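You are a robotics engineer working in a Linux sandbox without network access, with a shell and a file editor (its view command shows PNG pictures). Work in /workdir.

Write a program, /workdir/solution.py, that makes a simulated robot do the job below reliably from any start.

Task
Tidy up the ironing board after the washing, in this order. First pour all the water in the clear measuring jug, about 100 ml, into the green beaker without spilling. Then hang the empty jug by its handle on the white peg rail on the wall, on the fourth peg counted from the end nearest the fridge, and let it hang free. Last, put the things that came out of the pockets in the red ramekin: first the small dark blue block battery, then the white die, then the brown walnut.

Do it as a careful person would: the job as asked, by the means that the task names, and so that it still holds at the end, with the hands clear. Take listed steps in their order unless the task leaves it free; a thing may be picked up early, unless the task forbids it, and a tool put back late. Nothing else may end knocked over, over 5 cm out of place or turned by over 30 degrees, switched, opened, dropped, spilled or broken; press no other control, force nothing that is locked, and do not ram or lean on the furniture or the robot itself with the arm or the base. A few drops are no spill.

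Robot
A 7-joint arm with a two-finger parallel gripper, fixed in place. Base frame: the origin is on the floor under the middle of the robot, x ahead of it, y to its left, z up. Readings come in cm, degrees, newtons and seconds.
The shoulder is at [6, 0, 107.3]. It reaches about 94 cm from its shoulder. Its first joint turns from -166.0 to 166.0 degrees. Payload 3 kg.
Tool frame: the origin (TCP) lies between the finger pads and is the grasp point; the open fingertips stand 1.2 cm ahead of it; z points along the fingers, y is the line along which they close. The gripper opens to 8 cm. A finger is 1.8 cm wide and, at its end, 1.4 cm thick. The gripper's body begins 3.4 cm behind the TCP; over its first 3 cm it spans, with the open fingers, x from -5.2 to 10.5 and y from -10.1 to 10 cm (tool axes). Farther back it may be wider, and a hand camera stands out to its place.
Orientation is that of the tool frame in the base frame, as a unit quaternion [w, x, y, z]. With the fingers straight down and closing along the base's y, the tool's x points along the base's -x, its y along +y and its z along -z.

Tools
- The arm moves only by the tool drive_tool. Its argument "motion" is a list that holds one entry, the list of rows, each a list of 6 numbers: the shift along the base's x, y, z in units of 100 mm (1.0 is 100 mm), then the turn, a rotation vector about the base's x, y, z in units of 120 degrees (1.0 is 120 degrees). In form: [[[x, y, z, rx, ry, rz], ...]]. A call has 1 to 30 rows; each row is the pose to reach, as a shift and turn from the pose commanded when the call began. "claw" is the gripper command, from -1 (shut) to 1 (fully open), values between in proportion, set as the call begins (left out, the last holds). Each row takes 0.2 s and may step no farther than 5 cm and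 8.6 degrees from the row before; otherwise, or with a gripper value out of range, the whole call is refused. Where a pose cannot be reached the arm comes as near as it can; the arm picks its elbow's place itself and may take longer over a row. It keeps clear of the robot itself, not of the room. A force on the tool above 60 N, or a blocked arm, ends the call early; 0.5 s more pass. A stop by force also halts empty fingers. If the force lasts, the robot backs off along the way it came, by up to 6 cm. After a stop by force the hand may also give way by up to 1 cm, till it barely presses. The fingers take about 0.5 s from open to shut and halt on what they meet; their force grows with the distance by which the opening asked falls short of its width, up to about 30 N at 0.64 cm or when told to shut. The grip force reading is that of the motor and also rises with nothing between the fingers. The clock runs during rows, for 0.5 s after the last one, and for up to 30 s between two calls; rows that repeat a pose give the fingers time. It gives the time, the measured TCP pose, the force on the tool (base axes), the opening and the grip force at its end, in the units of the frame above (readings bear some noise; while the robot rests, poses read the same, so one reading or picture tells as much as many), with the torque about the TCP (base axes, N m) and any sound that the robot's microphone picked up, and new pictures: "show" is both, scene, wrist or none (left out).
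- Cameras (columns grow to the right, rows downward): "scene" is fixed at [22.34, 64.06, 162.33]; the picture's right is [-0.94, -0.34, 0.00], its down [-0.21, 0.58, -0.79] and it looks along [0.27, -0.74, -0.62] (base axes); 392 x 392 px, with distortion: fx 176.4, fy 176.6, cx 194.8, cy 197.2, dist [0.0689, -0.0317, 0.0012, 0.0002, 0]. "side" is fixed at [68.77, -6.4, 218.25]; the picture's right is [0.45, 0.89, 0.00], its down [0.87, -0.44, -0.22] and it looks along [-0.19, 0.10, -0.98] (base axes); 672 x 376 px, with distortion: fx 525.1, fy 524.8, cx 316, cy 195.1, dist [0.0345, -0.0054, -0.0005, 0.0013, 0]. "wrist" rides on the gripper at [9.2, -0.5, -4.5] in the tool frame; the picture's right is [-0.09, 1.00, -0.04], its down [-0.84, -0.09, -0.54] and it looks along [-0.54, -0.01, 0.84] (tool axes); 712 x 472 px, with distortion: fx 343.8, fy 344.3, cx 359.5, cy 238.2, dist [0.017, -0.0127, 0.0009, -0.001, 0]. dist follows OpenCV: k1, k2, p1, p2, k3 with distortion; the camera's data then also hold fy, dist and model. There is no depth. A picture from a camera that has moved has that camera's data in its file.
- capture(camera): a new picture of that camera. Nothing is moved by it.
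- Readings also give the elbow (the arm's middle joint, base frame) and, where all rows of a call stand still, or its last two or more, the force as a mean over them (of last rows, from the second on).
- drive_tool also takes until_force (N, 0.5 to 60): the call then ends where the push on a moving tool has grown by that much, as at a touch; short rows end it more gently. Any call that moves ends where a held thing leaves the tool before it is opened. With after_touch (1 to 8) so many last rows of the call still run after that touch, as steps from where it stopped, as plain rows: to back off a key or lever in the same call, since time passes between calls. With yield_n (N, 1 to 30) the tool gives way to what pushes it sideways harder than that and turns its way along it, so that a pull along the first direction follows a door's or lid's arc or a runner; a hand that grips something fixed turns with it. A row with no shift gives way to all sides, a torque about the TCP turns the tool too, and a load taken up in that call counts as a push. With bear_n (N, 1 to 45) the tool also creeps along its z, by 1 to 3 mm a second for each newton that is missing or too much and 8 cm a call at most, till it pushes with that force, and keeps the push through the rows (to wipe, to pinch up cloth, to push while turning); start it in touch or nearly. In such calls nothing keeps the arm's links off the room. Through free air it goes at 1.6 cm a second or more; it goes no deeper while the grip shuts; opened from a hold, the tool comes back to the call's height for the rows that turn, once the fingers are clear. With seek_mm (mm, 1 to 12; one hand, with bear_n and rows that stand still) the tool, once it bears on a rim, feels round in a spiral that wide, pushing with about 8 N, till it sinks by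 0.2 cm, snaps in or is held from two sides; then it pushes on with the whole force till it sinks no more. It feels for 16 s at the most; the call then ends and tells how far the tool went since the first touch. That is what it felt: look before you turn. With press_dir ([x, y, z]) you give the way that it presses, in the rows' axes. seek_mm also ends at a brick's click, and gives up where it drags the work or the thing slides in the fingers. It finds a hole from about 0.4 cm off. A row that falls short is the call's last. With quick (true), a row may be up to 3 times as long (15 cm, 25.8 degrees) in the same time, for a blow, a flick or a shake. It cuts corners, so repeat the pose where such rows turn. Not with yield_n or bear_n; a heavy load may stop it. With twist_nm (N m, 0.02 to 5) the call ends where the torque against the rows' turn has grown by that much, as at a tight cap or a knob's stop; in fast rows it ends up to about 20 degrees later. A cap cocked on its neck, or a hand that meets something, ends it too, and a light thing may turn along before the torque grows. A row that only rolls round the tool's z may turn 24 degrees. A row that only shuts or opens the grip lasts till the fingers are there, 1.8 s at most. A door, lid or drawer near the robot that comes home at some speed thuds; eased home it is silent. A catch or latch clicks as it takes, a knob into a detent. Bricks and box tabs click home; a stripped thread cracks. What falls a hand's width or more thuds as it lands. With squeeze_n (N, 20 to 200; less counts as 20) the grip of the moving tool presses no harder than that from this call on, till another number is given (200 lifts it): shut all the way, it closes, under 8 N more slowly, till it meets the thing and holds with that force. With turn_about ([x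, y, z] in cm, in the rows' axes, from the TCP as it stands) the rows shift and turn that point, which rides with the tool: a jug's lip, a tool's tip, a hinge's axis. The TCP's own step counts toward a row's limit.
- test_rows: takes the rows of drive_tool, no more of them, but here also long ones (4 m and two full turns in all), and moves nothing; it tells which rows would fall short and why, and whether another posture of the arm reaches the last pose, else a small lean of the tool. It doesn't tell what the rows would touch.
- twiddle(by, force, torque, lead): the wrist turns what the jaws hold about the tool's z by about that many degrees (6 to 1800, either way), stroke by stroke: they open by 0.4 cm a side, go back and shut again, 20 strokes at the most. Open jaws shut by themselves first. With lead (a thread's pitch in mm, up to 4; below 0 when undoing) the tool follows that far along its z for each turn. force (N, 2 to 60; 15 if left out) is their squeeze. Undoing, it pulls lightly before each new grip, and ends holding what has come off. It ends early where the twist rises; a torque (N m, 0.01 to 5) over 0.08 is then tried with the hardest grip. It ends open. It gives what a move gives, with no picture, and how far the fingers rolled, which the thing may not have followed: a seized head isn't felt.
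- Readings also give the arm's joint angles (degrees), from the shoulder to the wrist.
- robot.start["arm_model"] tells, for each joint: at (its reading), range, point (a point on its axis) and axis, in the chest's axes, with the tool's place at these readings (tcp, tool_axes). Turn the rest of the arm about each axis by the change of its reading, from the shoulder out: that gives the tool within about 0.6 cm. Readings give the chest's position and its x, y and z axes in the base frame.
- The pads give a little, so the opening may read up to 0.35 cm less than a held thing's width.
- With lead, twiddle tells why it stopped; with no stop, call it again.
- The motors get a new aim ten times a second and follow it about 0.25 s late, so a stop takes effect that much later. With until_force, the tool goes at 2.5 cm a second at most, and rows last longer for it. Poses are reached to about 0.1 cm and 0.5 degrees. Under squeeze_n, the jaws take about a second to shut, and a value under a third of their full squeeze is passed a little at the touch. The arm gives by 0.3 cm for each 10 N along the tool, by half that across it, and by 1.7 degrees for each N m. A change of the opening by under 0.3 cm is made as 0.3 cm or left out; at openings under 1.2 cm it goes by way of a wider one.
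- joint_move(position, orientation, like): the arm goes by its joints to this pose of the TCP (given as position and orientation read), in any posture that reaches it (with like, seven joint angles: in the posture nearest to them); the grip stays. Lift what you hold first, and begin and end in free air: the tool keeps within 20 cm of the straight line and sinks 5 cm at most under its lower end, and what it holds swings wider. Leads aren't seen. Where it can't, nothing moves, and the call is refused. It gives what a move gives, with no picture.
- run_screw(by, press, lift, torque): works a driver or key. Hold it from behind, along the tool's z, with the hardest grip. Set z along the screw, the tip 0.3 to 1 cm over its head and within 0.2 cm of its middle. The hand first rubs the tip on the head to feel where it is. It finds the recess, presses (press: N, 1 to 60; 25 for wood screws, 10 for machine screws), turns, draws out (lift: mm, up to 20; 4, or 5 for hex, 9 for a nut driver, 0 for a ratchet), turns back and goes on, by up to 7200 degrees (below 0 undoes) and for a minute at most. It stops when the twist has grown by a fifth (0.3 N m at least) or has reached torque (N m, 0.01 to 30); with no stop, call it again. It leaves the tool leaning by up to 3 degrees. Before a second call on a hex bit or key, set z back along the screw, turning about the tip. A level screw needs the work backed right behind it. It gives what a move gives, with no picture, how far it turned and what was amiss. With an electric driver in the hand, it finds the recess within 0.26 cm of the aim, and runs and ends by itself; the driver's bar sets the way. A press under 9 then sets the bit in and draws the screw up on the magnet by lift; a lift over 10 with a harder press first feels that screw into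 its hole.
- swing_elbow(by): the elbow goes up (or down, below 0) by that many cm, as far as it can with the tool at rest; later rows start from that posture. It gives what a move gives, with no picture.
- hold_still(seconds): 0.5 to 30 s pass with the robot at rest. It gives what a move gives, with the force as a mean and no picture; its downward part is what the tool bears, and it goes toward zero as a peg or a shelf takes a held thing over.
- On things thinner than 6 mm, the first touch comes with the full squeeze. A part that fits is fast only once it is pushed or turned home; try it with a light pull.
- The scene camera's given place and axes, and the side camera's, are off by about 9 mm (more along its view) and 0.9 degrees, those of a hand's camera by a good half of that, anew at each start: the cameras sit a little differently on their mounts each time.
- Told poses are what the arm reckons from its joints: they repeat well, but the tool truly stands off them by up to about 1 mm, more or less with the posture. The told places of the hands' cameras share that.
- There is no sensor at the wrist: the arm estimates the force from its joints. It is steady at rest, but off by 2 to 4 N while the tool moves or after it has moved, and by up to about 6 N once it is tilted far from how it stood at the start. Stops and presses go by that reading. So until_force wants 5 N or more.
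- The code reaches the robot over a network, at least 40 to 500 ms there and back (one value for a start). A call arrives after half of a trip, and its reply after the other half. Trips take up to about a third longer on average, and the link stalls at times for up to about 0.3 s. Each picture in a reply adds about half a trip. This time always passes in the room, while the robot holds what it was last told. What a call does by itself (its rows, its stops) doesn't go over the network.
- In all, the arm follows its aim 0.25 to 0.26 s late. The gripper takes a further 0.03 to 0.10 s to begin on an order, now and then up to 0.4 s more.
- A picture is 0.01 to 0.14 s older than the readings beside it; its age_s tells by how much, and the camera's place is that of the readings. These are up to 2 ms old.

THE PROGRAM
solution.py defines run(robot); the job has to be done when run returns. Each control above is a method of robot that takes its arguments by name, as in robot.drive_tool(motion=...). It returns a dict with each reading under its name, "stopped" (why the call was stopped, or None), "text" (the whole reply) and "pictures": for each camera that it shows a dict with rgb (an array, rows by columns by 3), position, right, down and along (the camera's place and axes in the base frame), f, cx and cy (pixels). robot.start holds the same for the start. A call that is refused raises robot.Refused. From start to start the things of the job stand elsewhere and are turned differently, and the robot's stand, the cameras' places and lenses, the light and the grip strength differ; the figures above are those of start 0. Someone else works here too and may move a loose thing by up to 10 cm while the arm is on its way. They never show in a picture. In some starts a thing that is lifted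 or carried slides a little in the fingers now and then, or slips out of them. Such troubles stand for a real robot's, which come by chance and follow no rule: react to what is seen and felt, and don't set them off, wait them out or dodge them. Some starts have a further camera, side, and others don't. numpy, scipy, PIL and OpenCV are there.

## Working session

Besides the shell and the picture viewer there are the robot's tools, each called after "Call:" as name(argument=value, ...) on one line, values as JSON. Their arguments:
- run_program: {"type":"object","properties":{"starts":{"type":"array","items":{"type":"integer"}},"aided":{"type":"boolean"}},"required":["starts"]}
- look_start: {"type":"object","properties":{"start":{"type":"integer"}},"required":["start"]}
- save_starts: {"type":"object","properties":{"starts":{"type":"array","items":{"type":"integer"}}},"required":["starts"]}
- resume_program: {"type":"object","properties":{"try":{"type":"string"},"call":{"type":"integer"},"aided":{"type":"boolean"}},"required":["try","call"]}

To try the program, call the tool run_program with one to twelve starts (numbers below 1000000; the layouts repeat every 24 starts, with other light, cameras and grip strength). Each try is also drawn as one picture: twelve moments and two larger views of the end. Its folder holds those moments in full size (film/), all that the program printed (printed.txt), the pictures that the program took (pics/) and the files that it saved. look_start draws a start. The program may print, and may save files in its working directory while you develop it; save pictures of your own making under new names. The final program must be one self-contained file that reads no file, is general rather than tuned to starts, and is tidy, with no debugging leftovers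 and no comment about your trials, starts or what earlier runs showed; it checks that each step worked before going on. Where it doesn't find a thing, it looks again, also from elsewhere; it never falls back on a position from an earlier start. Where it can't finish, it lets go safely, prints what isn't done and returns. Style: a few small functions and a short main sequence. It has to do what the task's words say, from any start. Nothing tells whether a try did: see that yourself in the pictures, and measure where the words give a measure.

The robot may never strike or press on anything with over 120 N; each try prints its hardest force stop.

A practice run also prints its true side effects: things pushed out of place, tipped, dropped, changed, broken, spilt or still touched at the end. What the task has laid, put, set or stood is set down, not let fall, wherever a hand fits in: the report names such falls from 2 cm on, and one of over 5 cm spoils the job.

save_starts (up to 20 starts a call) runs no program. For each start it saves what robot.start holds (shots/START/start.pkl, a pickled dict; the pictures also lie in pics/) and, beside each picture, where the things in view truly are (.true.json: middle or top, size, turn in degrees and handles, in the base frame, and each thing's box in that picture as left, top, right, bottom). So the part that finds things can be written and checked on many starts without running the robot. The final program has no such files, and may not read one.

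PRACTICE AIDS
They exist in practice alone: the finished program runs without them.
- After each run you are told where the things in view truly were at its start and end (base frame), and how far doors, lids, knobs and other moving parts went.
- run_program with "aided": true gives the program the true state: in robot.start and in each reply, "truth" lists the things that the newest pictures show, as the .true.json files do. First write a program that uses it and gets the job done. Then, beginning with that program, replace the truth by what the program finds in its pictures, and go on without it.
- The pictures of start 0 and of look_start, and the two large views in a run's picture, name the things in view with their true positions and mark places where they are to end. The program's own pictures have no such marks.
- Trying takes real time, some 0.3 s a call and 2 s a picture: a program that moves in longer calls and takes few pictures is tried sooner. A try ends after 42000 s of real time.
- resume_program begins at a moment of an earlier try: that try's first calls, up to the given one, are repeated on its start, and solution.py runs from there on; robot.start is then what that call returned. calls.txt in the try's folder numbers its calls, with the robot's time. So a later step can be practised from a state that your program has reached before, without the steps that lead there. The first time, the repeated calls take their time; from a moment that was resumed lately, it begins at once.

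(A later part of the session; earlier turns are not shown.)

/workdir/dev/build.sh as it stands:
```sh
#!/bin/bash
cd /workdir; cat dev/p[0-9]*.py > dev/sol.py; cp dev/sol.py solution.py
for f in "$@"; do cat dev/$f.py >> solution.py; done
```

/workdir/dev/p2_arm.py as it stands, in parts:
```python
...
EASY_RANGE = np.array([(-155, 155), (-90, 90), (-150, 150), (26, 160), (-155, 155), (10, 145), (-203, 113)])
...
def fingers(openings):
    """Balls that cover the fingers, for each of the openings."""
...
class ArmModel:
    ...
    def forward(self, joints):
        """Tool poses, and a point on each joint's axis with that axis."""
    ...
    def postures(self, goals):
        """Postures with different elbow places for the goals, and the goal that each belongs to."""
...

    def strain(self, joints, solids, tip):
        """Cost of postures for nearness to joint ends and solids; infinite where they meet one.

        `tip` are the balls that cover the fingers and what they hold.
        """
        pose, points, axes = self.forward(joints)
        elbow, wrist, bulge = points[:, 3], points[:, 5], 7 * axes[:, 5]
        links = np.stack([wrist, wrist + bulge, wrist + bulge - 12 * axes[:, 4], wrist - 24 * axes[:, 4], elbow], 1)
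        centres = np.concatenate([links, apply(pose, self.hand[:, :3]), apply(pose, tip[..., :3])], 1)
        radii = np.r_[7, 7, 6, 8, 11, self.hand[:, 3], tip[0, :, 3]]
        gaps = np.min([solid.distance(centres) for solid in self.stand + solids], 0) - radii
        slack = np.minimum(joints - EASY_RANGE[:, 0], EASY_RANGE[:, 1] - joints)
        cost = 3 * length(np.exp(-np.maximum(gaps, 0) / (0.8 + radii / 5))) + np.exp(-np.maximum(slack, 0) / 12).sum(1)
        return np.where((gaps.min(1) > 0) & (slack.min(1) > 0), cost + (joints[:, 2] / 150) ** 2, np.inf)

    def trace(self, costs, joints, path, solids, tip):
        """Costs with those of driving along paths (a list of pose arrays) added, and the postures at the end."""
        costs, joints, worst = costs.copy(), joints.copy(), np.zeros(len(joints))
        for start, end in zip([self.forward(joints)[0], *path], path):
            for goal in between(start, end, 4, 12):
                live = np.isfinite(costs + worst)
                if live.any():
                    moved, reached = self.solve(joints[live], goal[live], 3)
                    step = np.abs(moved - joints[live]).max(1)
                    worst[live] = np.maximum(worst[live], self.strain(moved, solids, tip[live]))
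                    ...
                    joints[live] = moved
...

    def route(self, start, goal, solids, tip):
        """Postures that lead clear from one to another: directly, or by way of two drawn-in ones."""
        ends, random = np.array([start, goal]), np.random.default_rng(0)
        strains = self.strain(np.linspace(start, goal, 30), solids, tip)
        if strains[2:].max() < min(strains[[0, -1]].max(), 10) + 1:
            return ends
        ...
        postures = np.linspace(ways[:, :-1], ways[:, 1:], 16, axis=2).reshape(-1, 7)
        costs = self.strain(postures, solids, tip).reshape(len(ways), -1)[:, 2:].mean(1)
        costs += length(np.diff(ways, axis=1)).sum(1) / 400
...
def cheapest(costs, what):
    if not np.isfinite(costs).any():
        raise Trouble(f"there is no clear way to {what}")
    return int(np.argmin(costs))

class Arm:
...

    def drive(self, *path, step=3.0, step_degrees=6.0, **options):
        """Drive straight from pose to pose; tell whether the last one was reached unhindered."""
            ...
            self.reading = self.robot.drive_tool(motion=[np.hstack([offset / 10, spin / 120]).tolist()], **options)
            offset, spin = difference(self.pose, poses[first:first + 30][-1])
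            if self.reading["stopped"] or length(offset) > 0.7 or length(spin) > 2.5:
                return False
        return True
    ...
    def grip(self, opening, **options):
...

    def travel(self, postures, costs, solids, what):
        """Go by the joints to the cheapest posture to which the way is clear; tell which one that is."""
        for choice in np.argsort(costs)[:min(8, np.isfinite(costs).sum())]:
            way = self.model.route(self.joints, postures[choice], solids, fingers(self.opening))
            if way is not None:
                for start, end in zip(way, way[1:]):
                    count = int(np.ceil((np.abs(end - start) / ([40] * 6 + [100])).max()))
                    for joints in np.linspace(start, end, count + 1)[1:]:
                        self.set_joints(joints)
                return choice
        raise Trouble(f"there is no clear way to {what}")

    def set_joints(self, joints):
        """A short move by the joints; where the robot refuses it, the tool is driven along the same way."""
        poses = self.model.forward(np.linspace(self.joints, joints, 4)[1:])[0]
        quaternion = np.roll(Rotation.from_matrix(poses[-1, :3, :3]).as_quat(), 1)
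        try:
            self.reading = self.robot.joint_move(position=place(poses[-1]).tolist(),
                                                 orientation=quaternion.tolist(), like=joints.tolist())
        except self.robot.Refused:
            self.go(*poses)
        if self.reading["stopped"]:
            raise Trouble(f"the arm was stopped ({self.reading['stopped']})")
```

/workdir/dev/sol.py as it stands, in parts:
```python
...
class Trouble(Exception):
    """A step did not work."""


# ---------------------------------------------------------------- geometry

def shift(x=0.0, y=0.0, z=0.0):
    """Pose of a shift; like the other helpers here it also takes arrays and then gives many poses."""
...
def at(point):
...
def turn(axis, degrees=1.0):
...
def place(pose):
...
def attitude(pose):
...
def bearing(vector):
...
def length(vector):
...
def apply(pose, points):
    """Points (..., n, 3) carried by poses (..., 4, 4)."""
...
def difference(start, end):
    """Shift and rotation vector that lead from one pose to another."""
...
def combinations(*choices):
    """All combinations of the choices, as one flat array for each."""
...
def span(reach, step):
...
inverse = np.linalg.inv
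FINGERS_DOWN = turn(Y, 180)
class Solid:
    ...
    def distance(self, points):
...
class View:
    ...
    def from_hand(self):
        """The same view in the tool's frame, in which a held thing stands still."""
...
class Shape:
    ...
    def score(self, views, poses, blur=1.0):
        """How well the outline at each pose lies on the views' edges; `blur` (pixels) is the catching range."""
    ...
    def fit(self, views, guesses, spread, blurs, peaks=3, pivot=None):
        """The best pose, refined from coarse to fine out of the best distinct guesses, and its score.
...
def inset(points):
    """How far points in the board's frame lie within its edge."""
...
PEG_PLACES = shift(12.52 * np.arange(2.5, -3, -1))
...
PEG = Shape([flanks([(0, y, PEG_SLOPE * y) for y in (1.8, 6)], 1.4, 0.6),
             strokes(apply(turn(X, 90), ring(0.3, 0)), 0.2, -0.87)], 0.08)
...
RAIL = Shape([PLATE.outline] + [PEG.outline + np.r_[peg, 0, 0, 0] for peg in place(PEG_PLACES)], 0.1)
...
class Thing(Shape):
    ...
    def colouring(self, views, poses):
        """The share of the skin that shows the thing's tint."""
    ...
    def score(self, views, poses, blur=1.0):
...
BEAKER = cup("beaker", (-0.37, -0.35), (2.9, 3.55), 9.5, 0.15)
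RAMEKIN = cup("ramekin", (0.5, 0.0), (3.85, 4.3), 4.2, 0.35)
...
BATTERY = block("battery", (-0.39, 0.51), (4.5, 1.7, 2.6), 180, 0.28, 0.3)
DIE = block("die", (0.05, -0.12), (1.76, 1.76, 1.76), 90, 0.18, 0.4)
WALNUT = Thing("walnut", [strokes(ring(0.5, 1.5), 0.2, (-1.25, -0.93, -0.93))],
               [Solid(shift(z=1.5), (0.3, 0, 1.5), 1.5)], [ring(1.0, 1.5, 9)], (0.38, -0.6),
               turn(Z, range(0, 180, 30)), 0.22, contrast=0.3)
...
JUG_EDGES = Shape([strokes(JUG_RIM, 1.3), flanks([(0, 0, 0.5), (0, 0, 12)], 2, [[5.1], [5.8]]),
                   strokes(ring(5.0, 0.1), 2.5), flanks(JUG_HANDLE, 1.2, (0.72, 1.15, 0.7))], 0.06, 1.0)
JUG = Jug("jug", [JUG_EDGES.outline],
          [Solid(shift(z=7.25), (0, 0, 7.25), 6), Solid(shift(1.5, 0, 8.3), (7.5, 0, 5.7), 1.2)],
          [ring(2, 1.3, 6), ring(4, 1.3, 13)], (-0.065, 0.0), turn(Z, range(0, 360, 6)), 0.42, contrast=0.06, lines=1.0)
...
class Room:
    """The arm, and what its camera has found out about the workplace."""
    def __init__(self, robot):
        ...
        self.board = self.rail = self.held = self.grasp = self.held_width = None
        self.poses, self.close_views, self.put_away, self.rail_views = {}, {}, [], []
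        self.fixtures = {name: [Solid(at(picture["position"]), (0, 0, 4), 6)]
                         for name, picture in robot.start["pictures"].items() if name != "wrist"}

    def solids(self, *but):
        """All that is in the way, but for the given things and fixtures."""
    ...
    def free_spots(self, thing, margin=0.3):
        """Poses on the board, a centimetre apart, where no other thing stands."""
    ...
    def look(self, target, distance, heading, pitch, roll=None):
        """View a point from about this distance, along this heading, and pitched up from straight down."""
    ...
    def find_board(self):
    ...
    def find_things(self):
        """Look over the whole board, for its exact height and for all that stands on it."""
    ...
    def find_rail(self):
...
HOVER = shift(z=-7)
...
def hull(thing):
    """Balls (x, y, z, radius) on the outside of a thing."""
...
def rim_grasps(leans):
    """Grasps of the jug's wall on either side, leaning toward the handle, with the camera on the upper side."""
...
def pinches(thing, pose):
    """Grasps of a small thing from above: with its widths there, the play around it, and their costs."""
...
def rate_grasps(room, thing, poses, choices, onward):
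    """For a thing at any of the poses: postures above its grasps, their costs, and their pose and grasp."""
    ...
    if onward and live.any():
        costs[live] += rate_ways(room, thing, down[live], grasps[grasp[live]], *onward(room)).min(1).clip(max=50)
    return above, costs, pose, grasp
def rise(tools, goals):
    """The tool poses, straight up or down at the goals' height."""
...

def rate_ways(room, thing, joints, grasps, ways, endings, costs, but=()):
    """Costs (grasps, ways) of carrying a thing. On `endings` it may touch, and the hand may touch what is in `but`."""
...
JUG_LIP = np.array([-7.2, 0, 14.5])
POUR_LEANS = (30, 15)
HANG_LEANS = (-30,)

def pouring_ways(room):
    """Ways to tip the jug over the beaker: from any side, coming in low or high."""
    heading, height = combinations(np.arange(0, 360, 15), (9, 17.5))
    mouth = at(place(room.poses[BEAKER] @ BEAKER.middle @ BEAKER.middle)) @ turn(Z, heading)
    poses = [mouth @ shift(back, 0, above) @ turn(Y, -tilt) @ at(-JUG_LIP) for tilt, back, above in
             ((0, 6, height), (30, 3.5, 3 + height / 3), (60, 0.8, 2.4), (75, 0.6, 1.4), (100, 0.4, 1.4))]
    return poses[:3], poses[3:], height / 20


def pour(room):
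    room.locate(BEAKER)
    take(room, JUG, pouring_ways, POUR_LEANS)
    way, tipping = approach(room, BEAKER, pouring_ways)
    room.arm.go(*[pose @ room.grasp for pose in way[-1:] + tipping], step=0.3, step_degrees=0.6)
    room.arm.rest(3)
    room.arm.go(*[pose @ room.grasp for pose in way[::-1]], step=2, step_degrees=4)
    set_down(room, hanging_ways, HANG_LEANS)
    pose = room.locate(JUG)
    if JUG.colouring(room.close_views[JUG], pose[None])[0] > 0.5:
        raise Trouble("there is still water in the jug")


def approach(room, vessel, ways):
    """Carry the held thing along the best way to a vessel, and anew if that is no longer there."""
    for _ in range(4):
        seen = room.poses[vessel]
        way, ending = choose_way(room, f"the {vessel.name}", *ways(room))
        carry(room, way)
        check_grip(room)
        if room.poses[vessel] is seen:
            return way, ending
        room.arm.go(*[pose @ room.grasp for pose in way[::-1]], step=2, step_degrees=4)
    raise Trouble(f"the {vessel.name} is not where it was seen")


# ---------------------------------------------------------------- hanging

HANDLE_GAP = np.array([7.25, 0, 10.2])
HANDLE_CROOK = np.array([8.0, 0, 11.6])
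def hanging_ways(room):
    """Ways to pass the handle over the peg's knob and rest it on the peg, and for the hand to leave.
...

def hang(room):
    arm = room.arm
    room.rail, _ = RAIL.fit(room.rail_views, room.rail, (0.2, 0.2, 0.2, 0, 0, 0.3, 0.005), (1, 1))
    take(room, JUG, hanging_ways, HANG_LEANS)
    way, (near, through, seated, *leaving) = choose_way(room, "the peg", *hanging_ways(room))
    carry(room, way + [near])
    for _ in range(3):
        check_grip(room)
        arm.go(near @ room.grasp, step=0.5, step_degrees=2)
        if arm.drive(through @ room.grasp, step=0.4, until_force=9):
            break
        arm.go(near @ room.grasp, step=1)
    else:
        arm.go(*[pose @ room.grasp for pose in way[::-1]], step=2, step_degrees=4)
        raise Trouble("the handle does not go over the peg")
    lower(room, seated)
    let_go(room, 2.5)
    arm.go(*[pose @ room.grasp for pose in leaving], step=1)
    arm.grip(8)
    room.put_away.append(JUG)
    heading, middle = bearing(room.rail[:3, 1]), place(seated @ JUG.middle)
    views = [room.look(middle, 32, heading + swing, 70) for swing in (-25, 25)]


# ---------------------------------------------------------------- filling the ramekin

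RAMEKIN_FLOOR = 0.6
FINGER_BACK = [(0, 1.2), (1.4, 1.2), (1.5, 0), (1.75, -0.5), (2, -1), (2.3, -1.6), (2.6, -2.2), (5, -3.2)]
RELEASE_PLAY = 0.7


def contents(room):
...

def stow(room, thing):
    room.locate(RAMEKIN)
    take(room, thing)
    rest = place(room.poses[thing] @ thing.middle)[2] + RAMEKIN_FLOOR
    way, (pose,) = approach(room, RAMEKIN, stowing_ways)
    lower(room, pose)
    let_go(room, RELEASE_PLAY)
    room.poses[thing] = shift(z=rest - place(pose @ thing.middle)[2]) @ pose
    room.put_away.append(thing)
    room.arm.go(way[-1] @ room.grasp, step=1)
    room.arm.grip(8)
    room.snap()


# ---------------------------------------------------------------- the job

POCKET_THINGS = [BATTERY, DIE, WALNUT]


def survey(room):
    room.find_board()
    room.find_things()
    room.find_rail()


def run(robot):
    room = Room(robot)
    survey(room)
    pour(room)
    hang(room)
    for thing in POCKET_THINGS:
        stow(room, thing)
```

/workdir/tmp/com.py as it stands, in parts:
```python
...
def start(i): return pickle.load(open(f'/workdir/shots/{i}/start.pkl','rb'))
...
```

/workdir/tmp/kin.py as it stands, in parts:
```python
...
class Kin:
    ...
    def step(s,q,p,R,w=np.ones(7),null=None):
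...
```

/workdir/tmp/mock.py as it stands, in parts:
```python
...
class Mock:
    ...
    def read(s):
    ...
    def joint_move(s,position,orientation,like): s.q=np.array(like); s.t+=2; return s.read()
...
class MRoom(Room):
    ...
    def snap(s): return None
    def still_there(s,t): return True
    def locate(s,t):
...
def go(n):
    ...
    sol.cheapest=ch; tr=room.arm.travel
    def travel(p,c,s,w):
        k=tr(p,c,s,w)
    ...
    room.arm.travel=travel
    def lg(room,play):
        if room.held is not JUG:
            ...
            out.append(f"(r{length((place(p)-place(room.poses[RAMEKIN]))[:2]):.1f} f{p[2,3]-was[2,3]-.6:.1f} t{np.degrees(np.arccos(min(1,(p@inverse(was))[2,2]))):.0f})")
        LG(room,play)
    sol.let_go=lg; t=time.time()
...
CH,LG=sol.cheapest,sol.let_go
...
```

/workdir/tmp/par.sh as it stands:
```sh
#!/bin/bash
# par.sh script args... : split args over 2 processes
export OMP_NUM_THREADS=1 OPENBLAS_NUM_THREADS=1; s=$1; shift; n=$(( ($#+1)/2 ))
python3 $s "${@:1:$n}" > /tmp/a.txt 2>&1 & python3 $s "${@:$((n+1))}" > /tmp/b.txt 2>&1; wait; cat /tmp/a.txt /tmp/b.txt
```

```bash
cd /workdir && python3 - <<'EOF'
import re
def sub(f,a,b):
    s=open(f).read(); assert s.count(a)==1,(f,a,s.count(a)); open(f,'w').write(s.replace(a,b))
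def between(f,a,b,new):
    s=open(f).read(); i=s.index(a); j=s.index(b,i) if b else len(s); open(f,'w').write(s[:i]+new+s[j:])
open('tmp/ed.py','w').write('''def sub(f,a,b):
    f='/workdir/dev/'+f+'.py'; s=open(f).read(); assert s.count(a)==1,(f,a,s.count(a)); open(f,'w').write(s.replace(a,b))
def cut(f,a,b,new):
    f='/workdir/dev/'+f+'.py'; s=open(f).read(); i=s.index(a); j=s.index(b,i) if b else len(s); open(f,'w').write(s[:i]+new+s[j:])
''')
import sys; sys.path.insert(0,'tmp')
from ed import *
sub('p1_geometry','''    """A step did not work."""
''','''    """A step did not work."""


class NoWay(Trouble):
    """All the motions that would do something are blocked."""
''')
cut('p2_arm','    def strain(','    def trace(','''    def margins(self, joints, solids, tip):
        """How far the arm's parts are from solids and its joints from their ends, in units of a fair margin.

        `tip` are the balls that cover the fingers and what they hold.
        """
        pose, points, axes = self.forward(joints)
        elbow, wrist, bulge = points[:, 3], points[:, 5], 7 * axes[:, 5]
        links = np.stack([wrist, wrist + bulge, wrist + bulge - 12 * axes[:, 4], wrist - 24 * axes[:, 4], elbow], 1)
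        centres = np.concatenate([links, apply(pose, self.hand[:, :3]), apply(pose, tip[..., :3])], 1)
        radii = np.r_[7, 7, 6, 8, 11, self.hand[:, 3], tip[0, :, 3]]
        gaps = np.min([solid.distance(centres) for solid in self.stand + solids], 0) - radii
        slack = np.minimum(joints - EASY_RANGE[:, 0], EASY_RANGE[:, 1] - joints)
        return np.hstack([gaps / (0.8 + radii / 5), slack / 12])

    def strain(self, joints, solids, tip, leeway=0.0):
        """The cost of postures for their narrow margins; infinite where there is none."""
        nearness = np.exp(-np.maximum(self.margins(joints, solids, tip) + leeway, 0))
        cost = 3 * length(nearness[:, :-7]) + nearness[:, -7:].sum(1) + (joints[:, 2] / 150) ** 2
        return np.where(nearness.max(1) < 1, cost, np.inf)

''')
sub('p2_arm','''        strains = self.strain(np.linspace(start, goal, 30), solids, tip)
        if strains[2:].max() < min(strains[[0, -1]].max(), 10) + 1:''','''        leeway = np.maximum(0.2 - self.margins(start[None], solids, tip), 0)
        strains = self.strain(np.linspace(start, goal, 30), solids, tip, leeway)
        if strains.max() < strains[[0, -1]].max() + 1:''')
sub('p2_arm','self.strain(postures, solids, tip).reshape(len(ways), -1)[:, 2:].mean(1)','self.strain(postures, solids, tip, leeway).reshape(len(ways), -1).mean(1)')
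sub('p2_arm','''        raise Trouble(f"there is no clear way to {what}")
    return int''','''        raise NoWay(f"there is no clear way to {what}")
    return int''')
cut('p2_arm','    def travel(',None,'''    def travel(self, postures, costs, solids, what):
        """Go by the joints to the cheapest posture to which the way is clear; tell which one that is."""
        for choice in np.argsort(costs)[:min(8, np.isfinite(costs).sum())]:
            way = self.model.route(self.joints, postures[choice], solids, fingers(self.opening))
            if way is not None and all(map(self.set_joints, way[1:])):
                return choice
        raise NoWay(f"there is no clear way to {what}")

    def set_joints(self, goal):
        """Go to a posture in short moves; where the robot refuses one, the tool is driven along its way."""
        count = int(np.ceil((np.abs(goal - self.joints) / ([40] * 6 + [100])).max()))
        for joints in np.linspace(self.joints, goal, count + 1)[1:]:
            poses = self.model.forward(np.linspace(self.joints, joints, 4)[1:])[0]
            quaternion = np.roll(Rotation.from_matrix(poses[-1, :3, :3]).as_quat(), 1)
            try:
                self.reading = self.robot.joint_move(position=place(poses[-1]).tolist(),
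                                                     orientation=quaternion.tolist(), like=joints.tolist())
            except self.robot.Refused:
                self.drive(*poses)
            if not self.reached(poses[-1]):
                return False
        return True


''')
sub('p2_arm','''            offset, spin = difference(self.pose, poses[first:first + 30][-1])
            if self.reading["stopped"] or length(offset) > 0.7 or length(spin) > 2.5:
''','''            if not self.reached(poses[first:first + 30][-1]):
''')
sub('p2_arm','''    def drive(''','''    def reached(self, pose):
        offset, spin = difference(self.pose, pose)
        return not self.reading["stopped"] and length(offset) < 0.7 and length(spin) < 2.5

    def drive(''')

# room
sub('p5_room','''self.rail_views = {}, {}, [], []
''','''self.rail_views = {}, {}, [], []
        self.way_out = []
''')

# hands
sub('p6_hands',"*onward(room)).min(1).clip(max=50)","*onward(room))[0].min(1)")
cut('p6_hands','def rate_ways(',None,'''def halfway(shoulder, starts, goals, spin):
    """Tool poses between others, fingers down and in easy reach; spun by 180 they lead the long way round."""
    middle = (place(starts) + place(goals)) / 2 - shoulder
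    middle[:, :2] *= (length(middle[:, :2]).clip(38, 62) / length(middle[:, :2]))[:, None]
    return at(shoulder + middle) @ turn(Z, bearing(starts[:, :3, 1] + goals[:, :3, 1]) - 90 + spin) @ FINGERS_DOWN


def rate_ways(room, thing, joints, grasps, ways, endings, costs, but=()):
    """Costs (grasps, ways) of carrying a thing up, across to the ways and along them, and the poses passed.

    On `endings` the thing may touch anything, and the hand may touch what is in `but`.
    """
    model, spins = room.arm.model, (None, 0, 180) if thing is JUG else (None,)
    grasp, way = combinations(np.arange(len(grasps)), np.arange(len(costs)))
    ways, endings = ([poses[way] @ grasps[grasp] for poses in part] for part in (ways, endings))
    tip, load = fingers(np.full(len(way), 3.0)), np.tile(hull(thing), (len(way), 1, 1))
    load[..., :3] = apply(inverse(grasps)[grasp], load[..., :3])
    raised, totals = rise(model.forward(joints)[0][grasp], ways[0]), []
    stops = np.array([ways[0] if spin is None else halfway(model.shoulder, raised, ways[0], spin) for spin in spins])
    for stop in stops:
        carried = model.trace(costs[way], joints[grasp], [raised, stop, *ways], room.solids(thing),
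                              np.concatenate([tip, load], 1))
        totals.append(model.trace(*carried, endings, room.solids(thing, *but), tip)[0])
    return np.min(totals, 0).reshape(len(grasps), -1), [raised, stops[np.argmin(totals, 0), np.arange(len(way))]]


def take(room, thing, onward=None, leans=None):
    """Grasp a thing so that it can go on to the ways that `onward` gives, and lift it a little."""
    arm = room.arm
    for _ in range(4):
        pose = room.locate(thing)
        grasps, widths, plays, _ = choices = rim_grasps(leans) if thing is JUG else pinches(thing, pose)
        above, costs, _, grasp = rate_grasps(room, thing, pose[None], choices, onward)
        best = grasp[arm.travel(above, costs + length(above - arm.joints) / 600, room.solids(), f"the {thing.name}")]
        arm.grip(widths[best] + plays[best])
        if room.still_there(thing):
            break
    else:
        raise Trouble(f"the {thing.name} is not where it was seen")
    room.close_views.pop(thing)
    room.way_out = [arm.pose]
    arm.go(pose @ grasps[best], step=1, until_force=10)
    arm.grip(0)
    if abs(arm.opening - widths[best]) > 0.25 + widths[best] / 5:
        arm.grip(min(arm.opening + 2, 8))
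        raise Trouble(f"the fingers missed the {thing.name}")
    room.held, room.grasp, room.held_width, room.way_out = thing, grasps[best], arm.opening, []
    arm.go(shift(z=2.5) @ arm.pose, step=0.7)
    check_grip(room)


def take_jug(room, onward, leans):
    """Take the jug; if it cannot go on from how it stands, it is first stood in a better way."""
    try:
        take(room, JUG, onward, leans)
    except NoWay:
        take(room, JUG, leans=(1, -1, 15, -15, 30, -30))
        set_down(room, onward, leans)
        take(room, JUG, onward, leans)


def holding(room):
    return room.held and room.arm.opening > 0.5 * room.held_width


def check_grip(room):
    """Look up: follow what was moved, and see how the held thing sits in the fingers now."""
    if not holding(room):
        raise Trouble(f"the {room.held.name} slipped out of the fingers")
    view = room.snap()
    if room.held is JUG:
        x, z, spin = combinations(span(0.9, 0.3), span(0.9, 0.3), span(16, 2))
        pose, _ = JUG_EDGES.fit([view.from_hand()], shift(x, 0, z) @ turn(Y, spin) @ inverse(room.grasp),
                                (0.15, 0.03, 0.15, 1, 1, 1, 0), (3, 3, 1.5), pivot=shift())
        room.grasp = inverse(pose)


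def move_held(room, *poses, step=2.0, **options):
    room.arm.go(*[pose @ room.grasp for pose in poses], step=step, step_degrees=2 * step, **options)


def carry(room, what, ways, endings, *more):
    """Carry the held thing to the beginning of the best of the ways; return that way and its ending."""
    costs, passed = rate_ways(room, room.held, room.arm.joints[None], room.grasp[None], ways, endings, *more)
    best = cheapest(costs[0], what)
    move_held(room, *[tools[best] @ inverse(room.grasp) for tools in passed], ways[0][best])
    check_grip(room)
    return [poses[best] for poses in ways], [poses[best] for poses in endings]


def lower(room, pose):
    """Ease the held thing down to a pose, or till it touches just short of it."""
    room.arm.drive(pose @ room.grasp, step=0.5, until_force=7)
    if not holding(room) or length(place(room.arm.pose) - place(pose @ room.grasp)) > 1.2:
        raise Trouble(f"the {room.held.name} did not get down to its place")


def let_go(room, play, *way_out):
    """Open the fingers by a little, take the hand away, and open them fully."""
    room.poses[room.held], room.held, room.way_out = room.arm.pose @ inverse(room.grasp), None, way_out
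    room.arm.grip(room.held_width + play)
    withdraw(room)
    room.arm.grip(8)


def withdraw(room):
    way_out, room.way_out = room.way_out, []
    if way_out:
        room.arm.go(*way_out, step=1.2, step_degrees=4)


def set_down(room, onward=None, leans=None):
    """Stand the held thing on a free spot; the jug so that it can go on from there to the ways of `onward`."""
    thing, reach = room.held, 8 if room.held is JUG else 6
    spots = room.free_spots(thing, reach)
    spots = spots[inset(place(inverse(room.board) @ spots)) > reach]
    yaw, spot, height = combinations(np.arange(0, 360, 30), np.linspace(0, len(spots) - 1, 40).astype(int), (5, 13))
    poses = at(place(spots[spot]) + (room.poses[thing][2, 3] - room.board[2, 3]) * Z)
    poses = poses @ turn(Z, yaw) @ attitude(room.poses[thing])
    ways, costs = [shift(z=height) @ poses, shift(z=2) @ poses], height / 20
    if onward:
        first = rate_ways(room, thing, room.arm.joints[None], room.grasp[None], ways, [poses], costs)[0]
        few = (np.argsort(first.reshape(12, -1))[:, :6] + np.arange(12)[:, None] * len(poses) // 12).ravel()
        _, later, pose, _ = rate_grasps(room, thing, poses[few], rim_grasps(leans), onward)
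        costs = np.full(len(poses), 30.0)
        np.minimum.at(costs, few[pose], later)
    way, (pose,) = carry(room, f"set the {thing.name} down", ways, [poses], costs)
    move_held(room, way[-1])
    check_grip(room)
    room.way_out = [room.arm.pose]
    lower(room, shift(z=-0.2) @ pose)
    let_go(room, 3, room.arm.pose @ HOVER)
    room.poses[thing] = pose


def stand_back(room):
    """After trouble: get the hand into the clear, and set down what it still holds."""
    if room.held and not holding(room):
        below = place(room.arm.pose @ inverse(room.grasp)) - place(room.poses[room.held])
        room.poses[room.held], room.held = at(below * (X + Y)) @ room.poses[room.held], None
    withdraw(room)
    if room.held:
        set_down(room)
    room.arm.grip(8)


''')

# job
cut('p7_job','def pouring_ways','# ---------------------------------------------------------------- hanging','''def pouring_ways(room):
    """Ways to tip the jug over the beaker: from any side, coming in low or high."""
    heading, height = combinations(np.arange(0, 360, 15), (8, 14))
    mouth = at(place(room.poses[BEAKER] @ BEAKER.middle @ BEAKER.middle)) @ turn(Z, heading)
    poses = [mouth @ shift(back, 0, above) @ turn(Y, -tilt) @ at(-JUG_LIP) for tilt, back, above in
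             ((30, 4, height), (55, 1, 3), (75, 0.6, 1.4), (100, 0.4, 1.4))]
    return poses[:2], poses[2:], height / 20


def pour(room):
    room.locate(BEAKER)
    take_jug(room, pouring_ways, POUR_LEANS)
    way, tipping = approach(room, BEAKER, pouring_ways)
    move_held(room, way[-1], *tipping, step=0.3)
    room.arm.rest(3)
    withdraw(room)
    set_down(room, hanging_ways, HANG_LEANS)
    pose = room.locate(JUG)
    if JUG.colouring(room.close_views[JUG], pose[None])[0] > 0.5:
        raise Trouble("there is still water in the jug")


def approach(room, vessel, ways):
    """Carry the held thing along the best way to a vessel, and anew if that is no longer there."""
    for _ in range(4):
        seen = room.poses[vessel]
        way, ending = carry(room, f"the {vessel.name}", *ways(room))
        if room.poses[vessel] is seen:
            move_held(room, *way)
            room.way_out = [pose @ room.grasp for pose in way[::-1]]
            check_grip(room)
        if room.poses[vessel] is seen:
            return way, ending
        withdraw(room)
    raise Trouble(f"the {vessel.name} is not where it was seen")


''')
cut('p7_job','def hang(room)','# ---------------------------------------------------------------- filling','''def hang(room):
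    room.rail, _ = RAIL.fit(room.rail_views, room.rail, (0.2, 0.2, 0.2, 0, 0, 0.3, 0.005), (1, 1))
    take_jug(room, hanging_ways, HANG_LEANS)
    way, (near, through, seated, *leaving) = carry(room, "the peg", *hanging_ways(room))
    move_held(room, *way, near)
    room.way_out = [pose @ room.grasp for pose in [near, *way[::-1]]]
    thread(room, near, through)
    room.way_out.insert(0, room.arm.pose)
    lower(room, seated)
    room.put_away.append(JUG)
    let_go(room, 2.5, *[pose @ room.grasp for pose in leaving])
    check_hanging(room)


def thread(room, near, through):
    """Pass the handle over the knob, taking new aim whenever it butts against it."""
    for _ in range(3):
        check_grip(room)
        move_held(room, near, step=0.7)
        if room.arm.drive(through @ room.grasp, step=0.4, until_force=9):
            return check_grip(room)
        move_held(room, near, step=0.7)
    raise Trouble("the handle does not go over the peg")


def check_hanging(room):
    heading, middle = bearing(room.rail[:3, 1]), place(room.poses[JUG] @ JUG.middle)
    views = [room.look(middle, 32, heading + swing, 70) for swing in (-25, 25)]


''')
cut('p7_job','def stow(room',None,'''def stow(room, thing):
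    room.locate(RAMEKIN)
    take(room, thing)
    rest = place(room.poses[thing] @ thing.middle)[2] + RAMEKIN_FLOOR
    way, (pose,) = approach(room, RAMEKIN, stowing_ways)
    lower(room, pose)
    let_go(room, RELEASE_PLAY, way[-1] @ room.grasp)
    room.poses[thing] = shift(z=rest - place(pose @ thing.middle)[2]) @ pose
    room.put_away.append(thing)
    check_stowed(room, thing)


def check_stowed(room, thing):
    room.snap()
    room.close_views.pop(RAMEKIN, None)
    room.locate(RAMEKIN)


# ---------------------------------------------------------------- the job

POCKET_THINGS = [BATTERY, DIE, WALNUT]


def survey(room):
    room.find_board()
    room.find_things()
    room.find_rail()


def attempt(step, *arguments):
    try:
        step(*arguments)
    except Trouble as trouble:
        print(f"Trouble: {trouble}.")
        return False
    return True


def persist(room, step, *arguments):
    """Try a step a few times, with the hand cleared after each failure; tell whether it worked."""
    for _ in range(4):
        if attempt(step, room, *arguments):
            return True
        if not any(attempt(stand_back, room) for _ in range(3)):
            break
    return False


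def run(robot):
    room = Room(robot)
    steps = [("finding the things", survey), ("pouring the water", pour), ("hanging up the jug", hang)]
    steps += [(f"putting the {thing.name} in the ramekin", stow, thing) for thing in POCKET_THINGS]
    while steps and persist(room, *steps[0][1:]):
        steps.pop(0)
    print("Not done: " + ", ".join(step[0] for step in steps) + "." if steps else "All done.")
''')
EOF
cat > dev/wrap.py <<'EOF'


# ---- recorder (development only)
import pickle,time,sys,traceback
np.set_printoptions(precision=2,suppress=True,linewidth=200)
_run=run
def run(robot):
    f=open('log.txt','w'); log=[]; R=[]; G=globals()
    def say(*a): print(f"{R[0].arm.reading['t']:6.1f}" if R else '',*a,file=f,flush=True)
    def stack(): return '/'.join(x.name for x in traceback.extract_stack()[:-2] if x.name in NAMES)
    NAMES='find_board find_things find_rail pour hang stow take set_down approach thread locate check_hanging check_stowed stand_back still_there carry lower let_go withdraw'.split()
    init=Room.__init__
    def _init(s,r): init(s,r); R.append(s)
    Room.__init__=_init
    class Spy:
        def __init__(s): s.n=0; s.start=robot.start; s.Refused=robot.Refused
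        def __getattr__(s,k):
            def call(**a):
                s.n+=1
                try: r=getattr(robot,k)(**a)
                except robot.Refused as e: say('   refused',k,str(e)[:150]); raise
                if k=='capture': s.last=r; return r
                sound=[l for l in r['text'].split('\n') if any(w in l.lower() for w in ('sound','heard','thud','click'))]
                if r['stopped'] or sound or 'until_force' in a or a.get('claw')==-1 or np.linalg.norm(r['force'])>9:
                    say(f'   #{s.n}',stack(),k,{x:a[x] for x in a if x in('until_force','claw')},'F',r['force'],'M',r['moment'],'w',r['grip_width'],r['stopped'] or '',*sound)
                return r
            return call
    spy=Spy(); snap=Room.snap
    def _snap(s):
        before=dict(s.poses); v=snap(s); r=spy.last
        log.append(dict(tag=stack(),call=spy.n,cam='wrist',pic=r['pictures']['wrist'],truth={t['name']:t for t in r.get('truth',[])},state={k:x for k,x in s.arm.reading.items() if k not in('pictures','truth')},
                        poses={t.name:p for t,p in before.items()},held=s.held and s.held.name,grasp=s.grasp,board=s.board,rail=s.rail,cal=s.calibration.correction))
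        v.n=len(log)-1
        for t,p in before.items():
            if s.poses.get(t) is not p: say(f'v{v.n} MOVED',t.name,place(p),'->',place(s.poses[t]) if t in s.poses else None)
        return v
    Room.snap=_snap
    def hook(owner,name,show):
        old=owner[name] if owner is G else getattr(owner,name)
        def new(*a,**k): r=old(*a,**k); show(r,*a); return r
        owner.__setitem__(name,new) if owner is G else setattr(owner,name,new)
    def err(t,v,p):
        T=[x for k,x in log[getattr(v,'n',-1)]['truth'].items() if k.endswith(t.name)] if log else []
        return '' if not T else f"err {place(p@t.middle@shift(1.45*(t is JUG)))-T[0]['centre']}"
    hook(Thing,'search',lambda r,t,v,*a: say(f"v{getattr(v[-1],'n',len(log))} x{len(v)}",t.name,place(r[0]),f'{bearing(r[0][:3,0]):.0f} s {r[1]:.2f} c {t.colouring(v,r[0][None])[0]:.2f}',err(t,v[-1],r[0])))
    hook(G,'fit_board',lambda r,*a: say('board',place(r[0]),f'{r[1]:.2f}'))
    hook(G,'fit_rail',lambda r,v,b: say('rail',place(inverse(b)@r[0]),f'{r[1]:.2f}',PEG.score(v,r[0]@PEG_PLACES)))
    hook(G,'cheapest',lambda r,c,w: say('way',w,f'{c[r]:.1f}'))
    hook(Arm,'travel',lambda r,a,p,c,s,w: ('view' not in w or np.abs(a.joints-p[r]).max()>15) and say('travel',w,f'{c[r]:.1f}',a.joints.round(),'off',np.abs(a.joints-p[r]).max().round()))
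    hook(Arm,'reached',lambda r,a,p: r or say(f'   #{spy.n} SHORT',stack(),*difference(a.pose,p),a.joints))
    cg=check_grip
    def _cg(room):
        g=room.grasp; r=cg(room)
        if g is not room.grasp: say(f'v{len(log)-1} grip',stack(),*difference(np.eye(4),inverse(room.grasp)@g))
        return r
    G['check_grip']=_cg
    G['print']=lambda *a,**k: __builtins__['print'](*a,**k) if isinstance(__builtins__,dict) else __builtins__.print(*a,**k)
    P=G['print']
    def _print(*a,**k):
        P(*a,**k)
        if 'file' not in k: say('PRINT',*a)
    G['print']=_print
    try: _run(spy)
    except Exception: traceback.print_exc(file=f); P(traceback.format_exc()[-300:])
    say('cpu',round(time.process_time()))
    pickle.dump(log,open('log.pkl','wb'))
EOF
python3 - <<'EOF'
s=open('/workdir/tmp/mock.py').read()
s=s.replace("def lg(room,play):","def lg(room,play,*w):").replace("LG(room,play)","LG(room,play,*w)")
open('/workdir/tmp/mock.py','w').write(s)
EOF
dev/build.sh wrap && time tmp/par.sh tmp/mock.py $(seq 0 23) | sed 's/\[bat.*(r/... (r/'
```

```text
Still running in the background as job /tmp/bash_jobs.1000/c526a529de59 (pid 3696).
```

```bash
sleep 120; cat /tmp/a.txt /tmp/b.txt | sed 's/\[bat.*(r/... (r/'
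```

```text
0 [jug 0.4] down 4.3 [jug 2.4] beak 2.2 down 4.7 [jug 2.8] peg 2.3 ... (r0.9 f1.9 t24) 240s cpu231
1 [jug 3.4] beak 2.5 down 5.0 [jug 2.9] peg 2.3 ... (r1.3 f0.7 t0) [wal 4.3] rame 8.8 !! the arm did not get through (it fell short) 194s cpu35
2 [jug 3.6] beak 1.9 down 5.4 [jug 3.3] peg 2.4 ... (r0.7 f2.1 t12) 184s cpu27
3 [jug 3.7] beak 3.4 down 4.8 [jug 3.0] peg 2.3 ... (r0.9 f2.0 t24) 198s cpu40
4 [jug 3.2] beak 2.2 down 4.8 [jug 3.1] peg 2.2 ... (r0.7 f2.0 t24) 200s cpu36
5 [jug 3.9] beak 2.8 down 4.3 [jug 2.7] peg 2.0 ... (r1.1 f2.0 t24) 187s cpu36
6 [jug 5.7] beak 3.8 down 5.3 [jug 2.9] peg 2.4 ... (r1.3 f2.0 t24) 204s cpu28
7 [jug 4.4] beak 2.5 down 4.8 [jug 2.9] peg 2.4 ... (r1.3 f2.0 t24) 198s cpu33
8 [jug 2.5] beak 1.9 down 4.8 [jug 3.0] peg 2.2 ... (r0.9 f2.0 t24) 199s cpu34
9 [jug 3.4] beak 2.6 down 5.0 [jug 2.8] peg 2.3 ... (r0.7 f2.3 t24) 209s cpu30
10 [jug 2.7] beak 2.2 down 4.5 [jug 2.7] peg 2.0 ... (r0.8 f2.1 t24) 222s cpu35
11 [jug 4.0] beak 3.8 down 5.1 [jug 2.9] peg 2.5 ... (r1.3 f1.9 t24) 208s cpu32
12 [jug 2.7] beak 2.1 down 4.7 [jug 3.1] peg 2.6 ... (r0.4 f2.1 t15) 204s cpu35
13 [jug 5.2] beak 2.6 down 4.4 [jug 2.9] peg 2.2 ... (r0.4 f1.8 t24) 194s cpu34
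14 [jug 0.8] down 6.5 [jug 5.0] beak 3.3 down 5.0 [jug 2.9] peg 2.2 ... (r0.7 f1.9 t24) 239s cpu210
15 [jug 3.5] beak 3.2 down 4.9 [jug 2.9] peg 2.1 ... (r0.9 f1.9 t17) 218s cpu39
16 [jug 3.3] beak 2.6 down 4.9 [jug 3.2] peg 2.8 ... (r0.4 f2.2 t12) 212s cpu33
17 [jug 2.8] beak 2.3 down 4.9 [jug 2.9] peg 2.2 ... (r1.3 f2.0 t29) 212s cpu35
18 [jug 4.3] beak 2.6 down 5.0 [jug 2.8] peg 2.3 ... (r0.7 f2.0 t24) 199s cpu33
19 [jug 4.0] beak 2.2 down 5.1 [jug 2.9] peg 2.4 ... (r1.1 f2.0 t24) 206s cpu31
20 [jug 3.9] beak 2.4 down 4.3 [jug 2.6] peg 2.0 ... (r1.1 f2.0 t24) 193s cpu34
21 [jug 2.7] beak 2.4 down 5.0 [jug 2.9] peg 2.2 ... (r1.3 f1.9 t24) 212s cpu36
22 [jug 3.1] beak 2.6 down 4.3 [jug 2.8] peg 2.0 ... (r1.6 f1.9 t27) 204s cpu35
23 [jug 3.9] beak 2.7 down 4.9 [jug 3.0] peg 2.3 ... (r0.9 f2.1 t24) 207s cpu32
```

Call:
run_program(starts=[8,2,5,9], aided=true)

```text
start 8: the program ran to its end; ended at 397 s after 194 calls; force stops 0; side effects: none; picture: runs/011_start8/film.png
truly, at the start (base frame, cm): measuring jug middle [49.2, 42.6, 95.8], turned -3.0 degrees; picnic beaker middle [31.4, 37.9, 93.3], turned -107.0 degrees; nine volt battery middle [69.0, 54.1, 89.9], turned -168.0 degrees; ramekin middle [65.6, 36.0, 90.7], turned -95.0 degrees; die middle [50.2, 58.0, 89.5], turned -67.0 degrees; walnut middle [60.6, 47.6, 90.1], turned 132.0 degrees
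truly, at the end (base frame, cm): measuring jug middle [37.0, 62.7, 135.9], turned 16.0 degrees; picnic beaker middle [31.4, 37.9, 93.3], turned -107.0 degrees; nine volt battery middle [65.4, 35.1, 90.5], turned -179.0 degrees; ramekin middle [65.1, 36.0, 90.7], turned -93.0 degrees; die middle [65.9, 37.3, 90.1], turned -91.0 degrees; walnut middle [63.7, 37.4, 92.1], turned 18.0 degrees; ironing board middle [55.6, 44.8, 44.5], turned 2.0 degrees; dosing ball middle [76.4, 51.4, 91.3], turned -88.0 degrees
All done.

start 2: the program ran to its end; ended at 473 s after 180 calls; force stops 0; side effects: none; picture: runs/011_start2/film.png
truly, at the start (base frame, cm): measuring jug middle [9.4, 35.4, 94.8], turned 100.0 degrees; picnic beaker middle [9.7, 61.8, 92.3], turned 26.0 degrees; nine volt battery middle [34.2, 58.5, 88.8], turned -102.0 degrees; ramekin middle [43.9, 44.7, 89.7], turned 37.0 degrees; die middle [43.5, 65.4, 88.5], turned -152.0 degrees; walnut middle [41.6, 34.8, 89.0], turned -38.0 degrees
truly, at the end (base frame, cm): measuring jug middle [14.3, 40.0, 94.8], turned -166.0 degrees; picnic beaker middle [9.7, 61.8, 92.3], turned 26.0 degrees; nine volt battery middle [34.2, 58.5, 88.8], turned -102.0 degrees; ramekin middle [43.9, 44.7, 89.7], turned 37.0 degrees; die middle [43.5, 65.4, 88.5], turned -152.0 degrees; walnut middle [41.6, 34.8, 89.0], turned -38.0 degrees; ironing board middle [23.6, 49.2, 43.5], turned 6.0 degrees; dosing ball middle [44.0, 57.3, 90.3], turned -84.0 degrees
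Trouble: there is still water in the jug.
Trouble: there is still water in the jug.
Trouble: there is still water in the jug.
Trouble: there is still water in the jug.
Not done: pouring the water, hanging up the jug, putting the battery in the ramekin, putting the die in the ramekin, putting the walnut in the ramekin.

start 5: the program ran to its end; ended at 362 s after 190 calls; force stops 0; side effects: none; picture: runs/011_start5/film.png
truly, at the start (base frame, cm): measuring jug middle [64.9, 39.8, 95.5], turned 88.0 degrees; picnic beaker middle [34.7, 60.2, 93.0], turned 166.0 degrees; nine volt battery middle [53.1, 12.2, 89.6], turned 84.0 degrees; ramekin middle [65.3, 8.0, 90.4], turned 33.0 degrees; die middle [49.2, 21.4, 89.2], turned 0.0 degrees; walnut middle [77.5, 24.3, 89.8], turned -65.0 degrees
truly, at the end (base frame, cm): measuring jug middle [67.0, 48.3, 95.5], turned -19.0 degrees; picnic beaker middle [34.7, 60.2, 93.0], turned 166.0 degrees; nine volt battery middle [64.7, 7.9, 90.2], turned 88.0 degrees; ramekin middle [65.0, 8.0, 90.4], turned 31.0 degrees; die middle [62.9, 7.5, 89.8], turned -91.0 degrees; walnut middle [66.9, 7.6, 92.1], turned -22.0 degrees; dosing ball middle [80.8, 14.8, 91.0], turned -137.0 degrees; ironing board middle [62.1, 26.2, 44.2], turned -47.0 degrees
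All done.

start 9: the program ran to its end; ended at 517 s after 267 calls; force stops 0; side effects: none; picture: runs/011_start9/film.png
truly, at the start (base frame, cm): measuring jug middle [39.0, 48.6, 96.1], turned 180.0 degrees; picnic beaker middle [17.0, 37.4, 93.6], turned -99.0 degrees; nine volt battery middle [58.7, 54.0, 90.2], turned -91.0 degrees; ramekin middle [68.2, 59.2, 91.0], turned 46.0 degrees; die middle [78.8, 40.1, 89.7], turned -60.0 degrees; walnut middle [66.3, 39.7, 90.4], turned -174.0 degrees
truly, at the end (base frame, cm): measuring jug middle [40.0, 61.5, 136.4], turned 15.0 degrees; picnic beaker middle [17.0, 37.4, 93.6], turned -99.0 degrees; nine volt battery middle [58.7, 54.0, 90.2], turned -91.0 degrees; ramekin middle [68.2, 59.2, 91.0], turned 46.0 degrees; die middle [78.8, 40.1, 89.7], turned -60.0 degrees; walnut middle [66.3, 39.7, 90.4], turned -174.0 degrees; dosing ball middle [81.7, 49.2, 91.6], turned -91.0 degrees; ironing board middle [60.6, 43.4, 44.8], turned -1.0 degrees
Trouble: the battery is not to be seen.
Trouble: the battery is not to be seen.
Trouble: the battery is not to be seen.
Trouble: there is no clear way to the battery.
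Not done: putting the battery in the ramekin, putting the die in the ramekin, putting the walnut in the ramekin.
```

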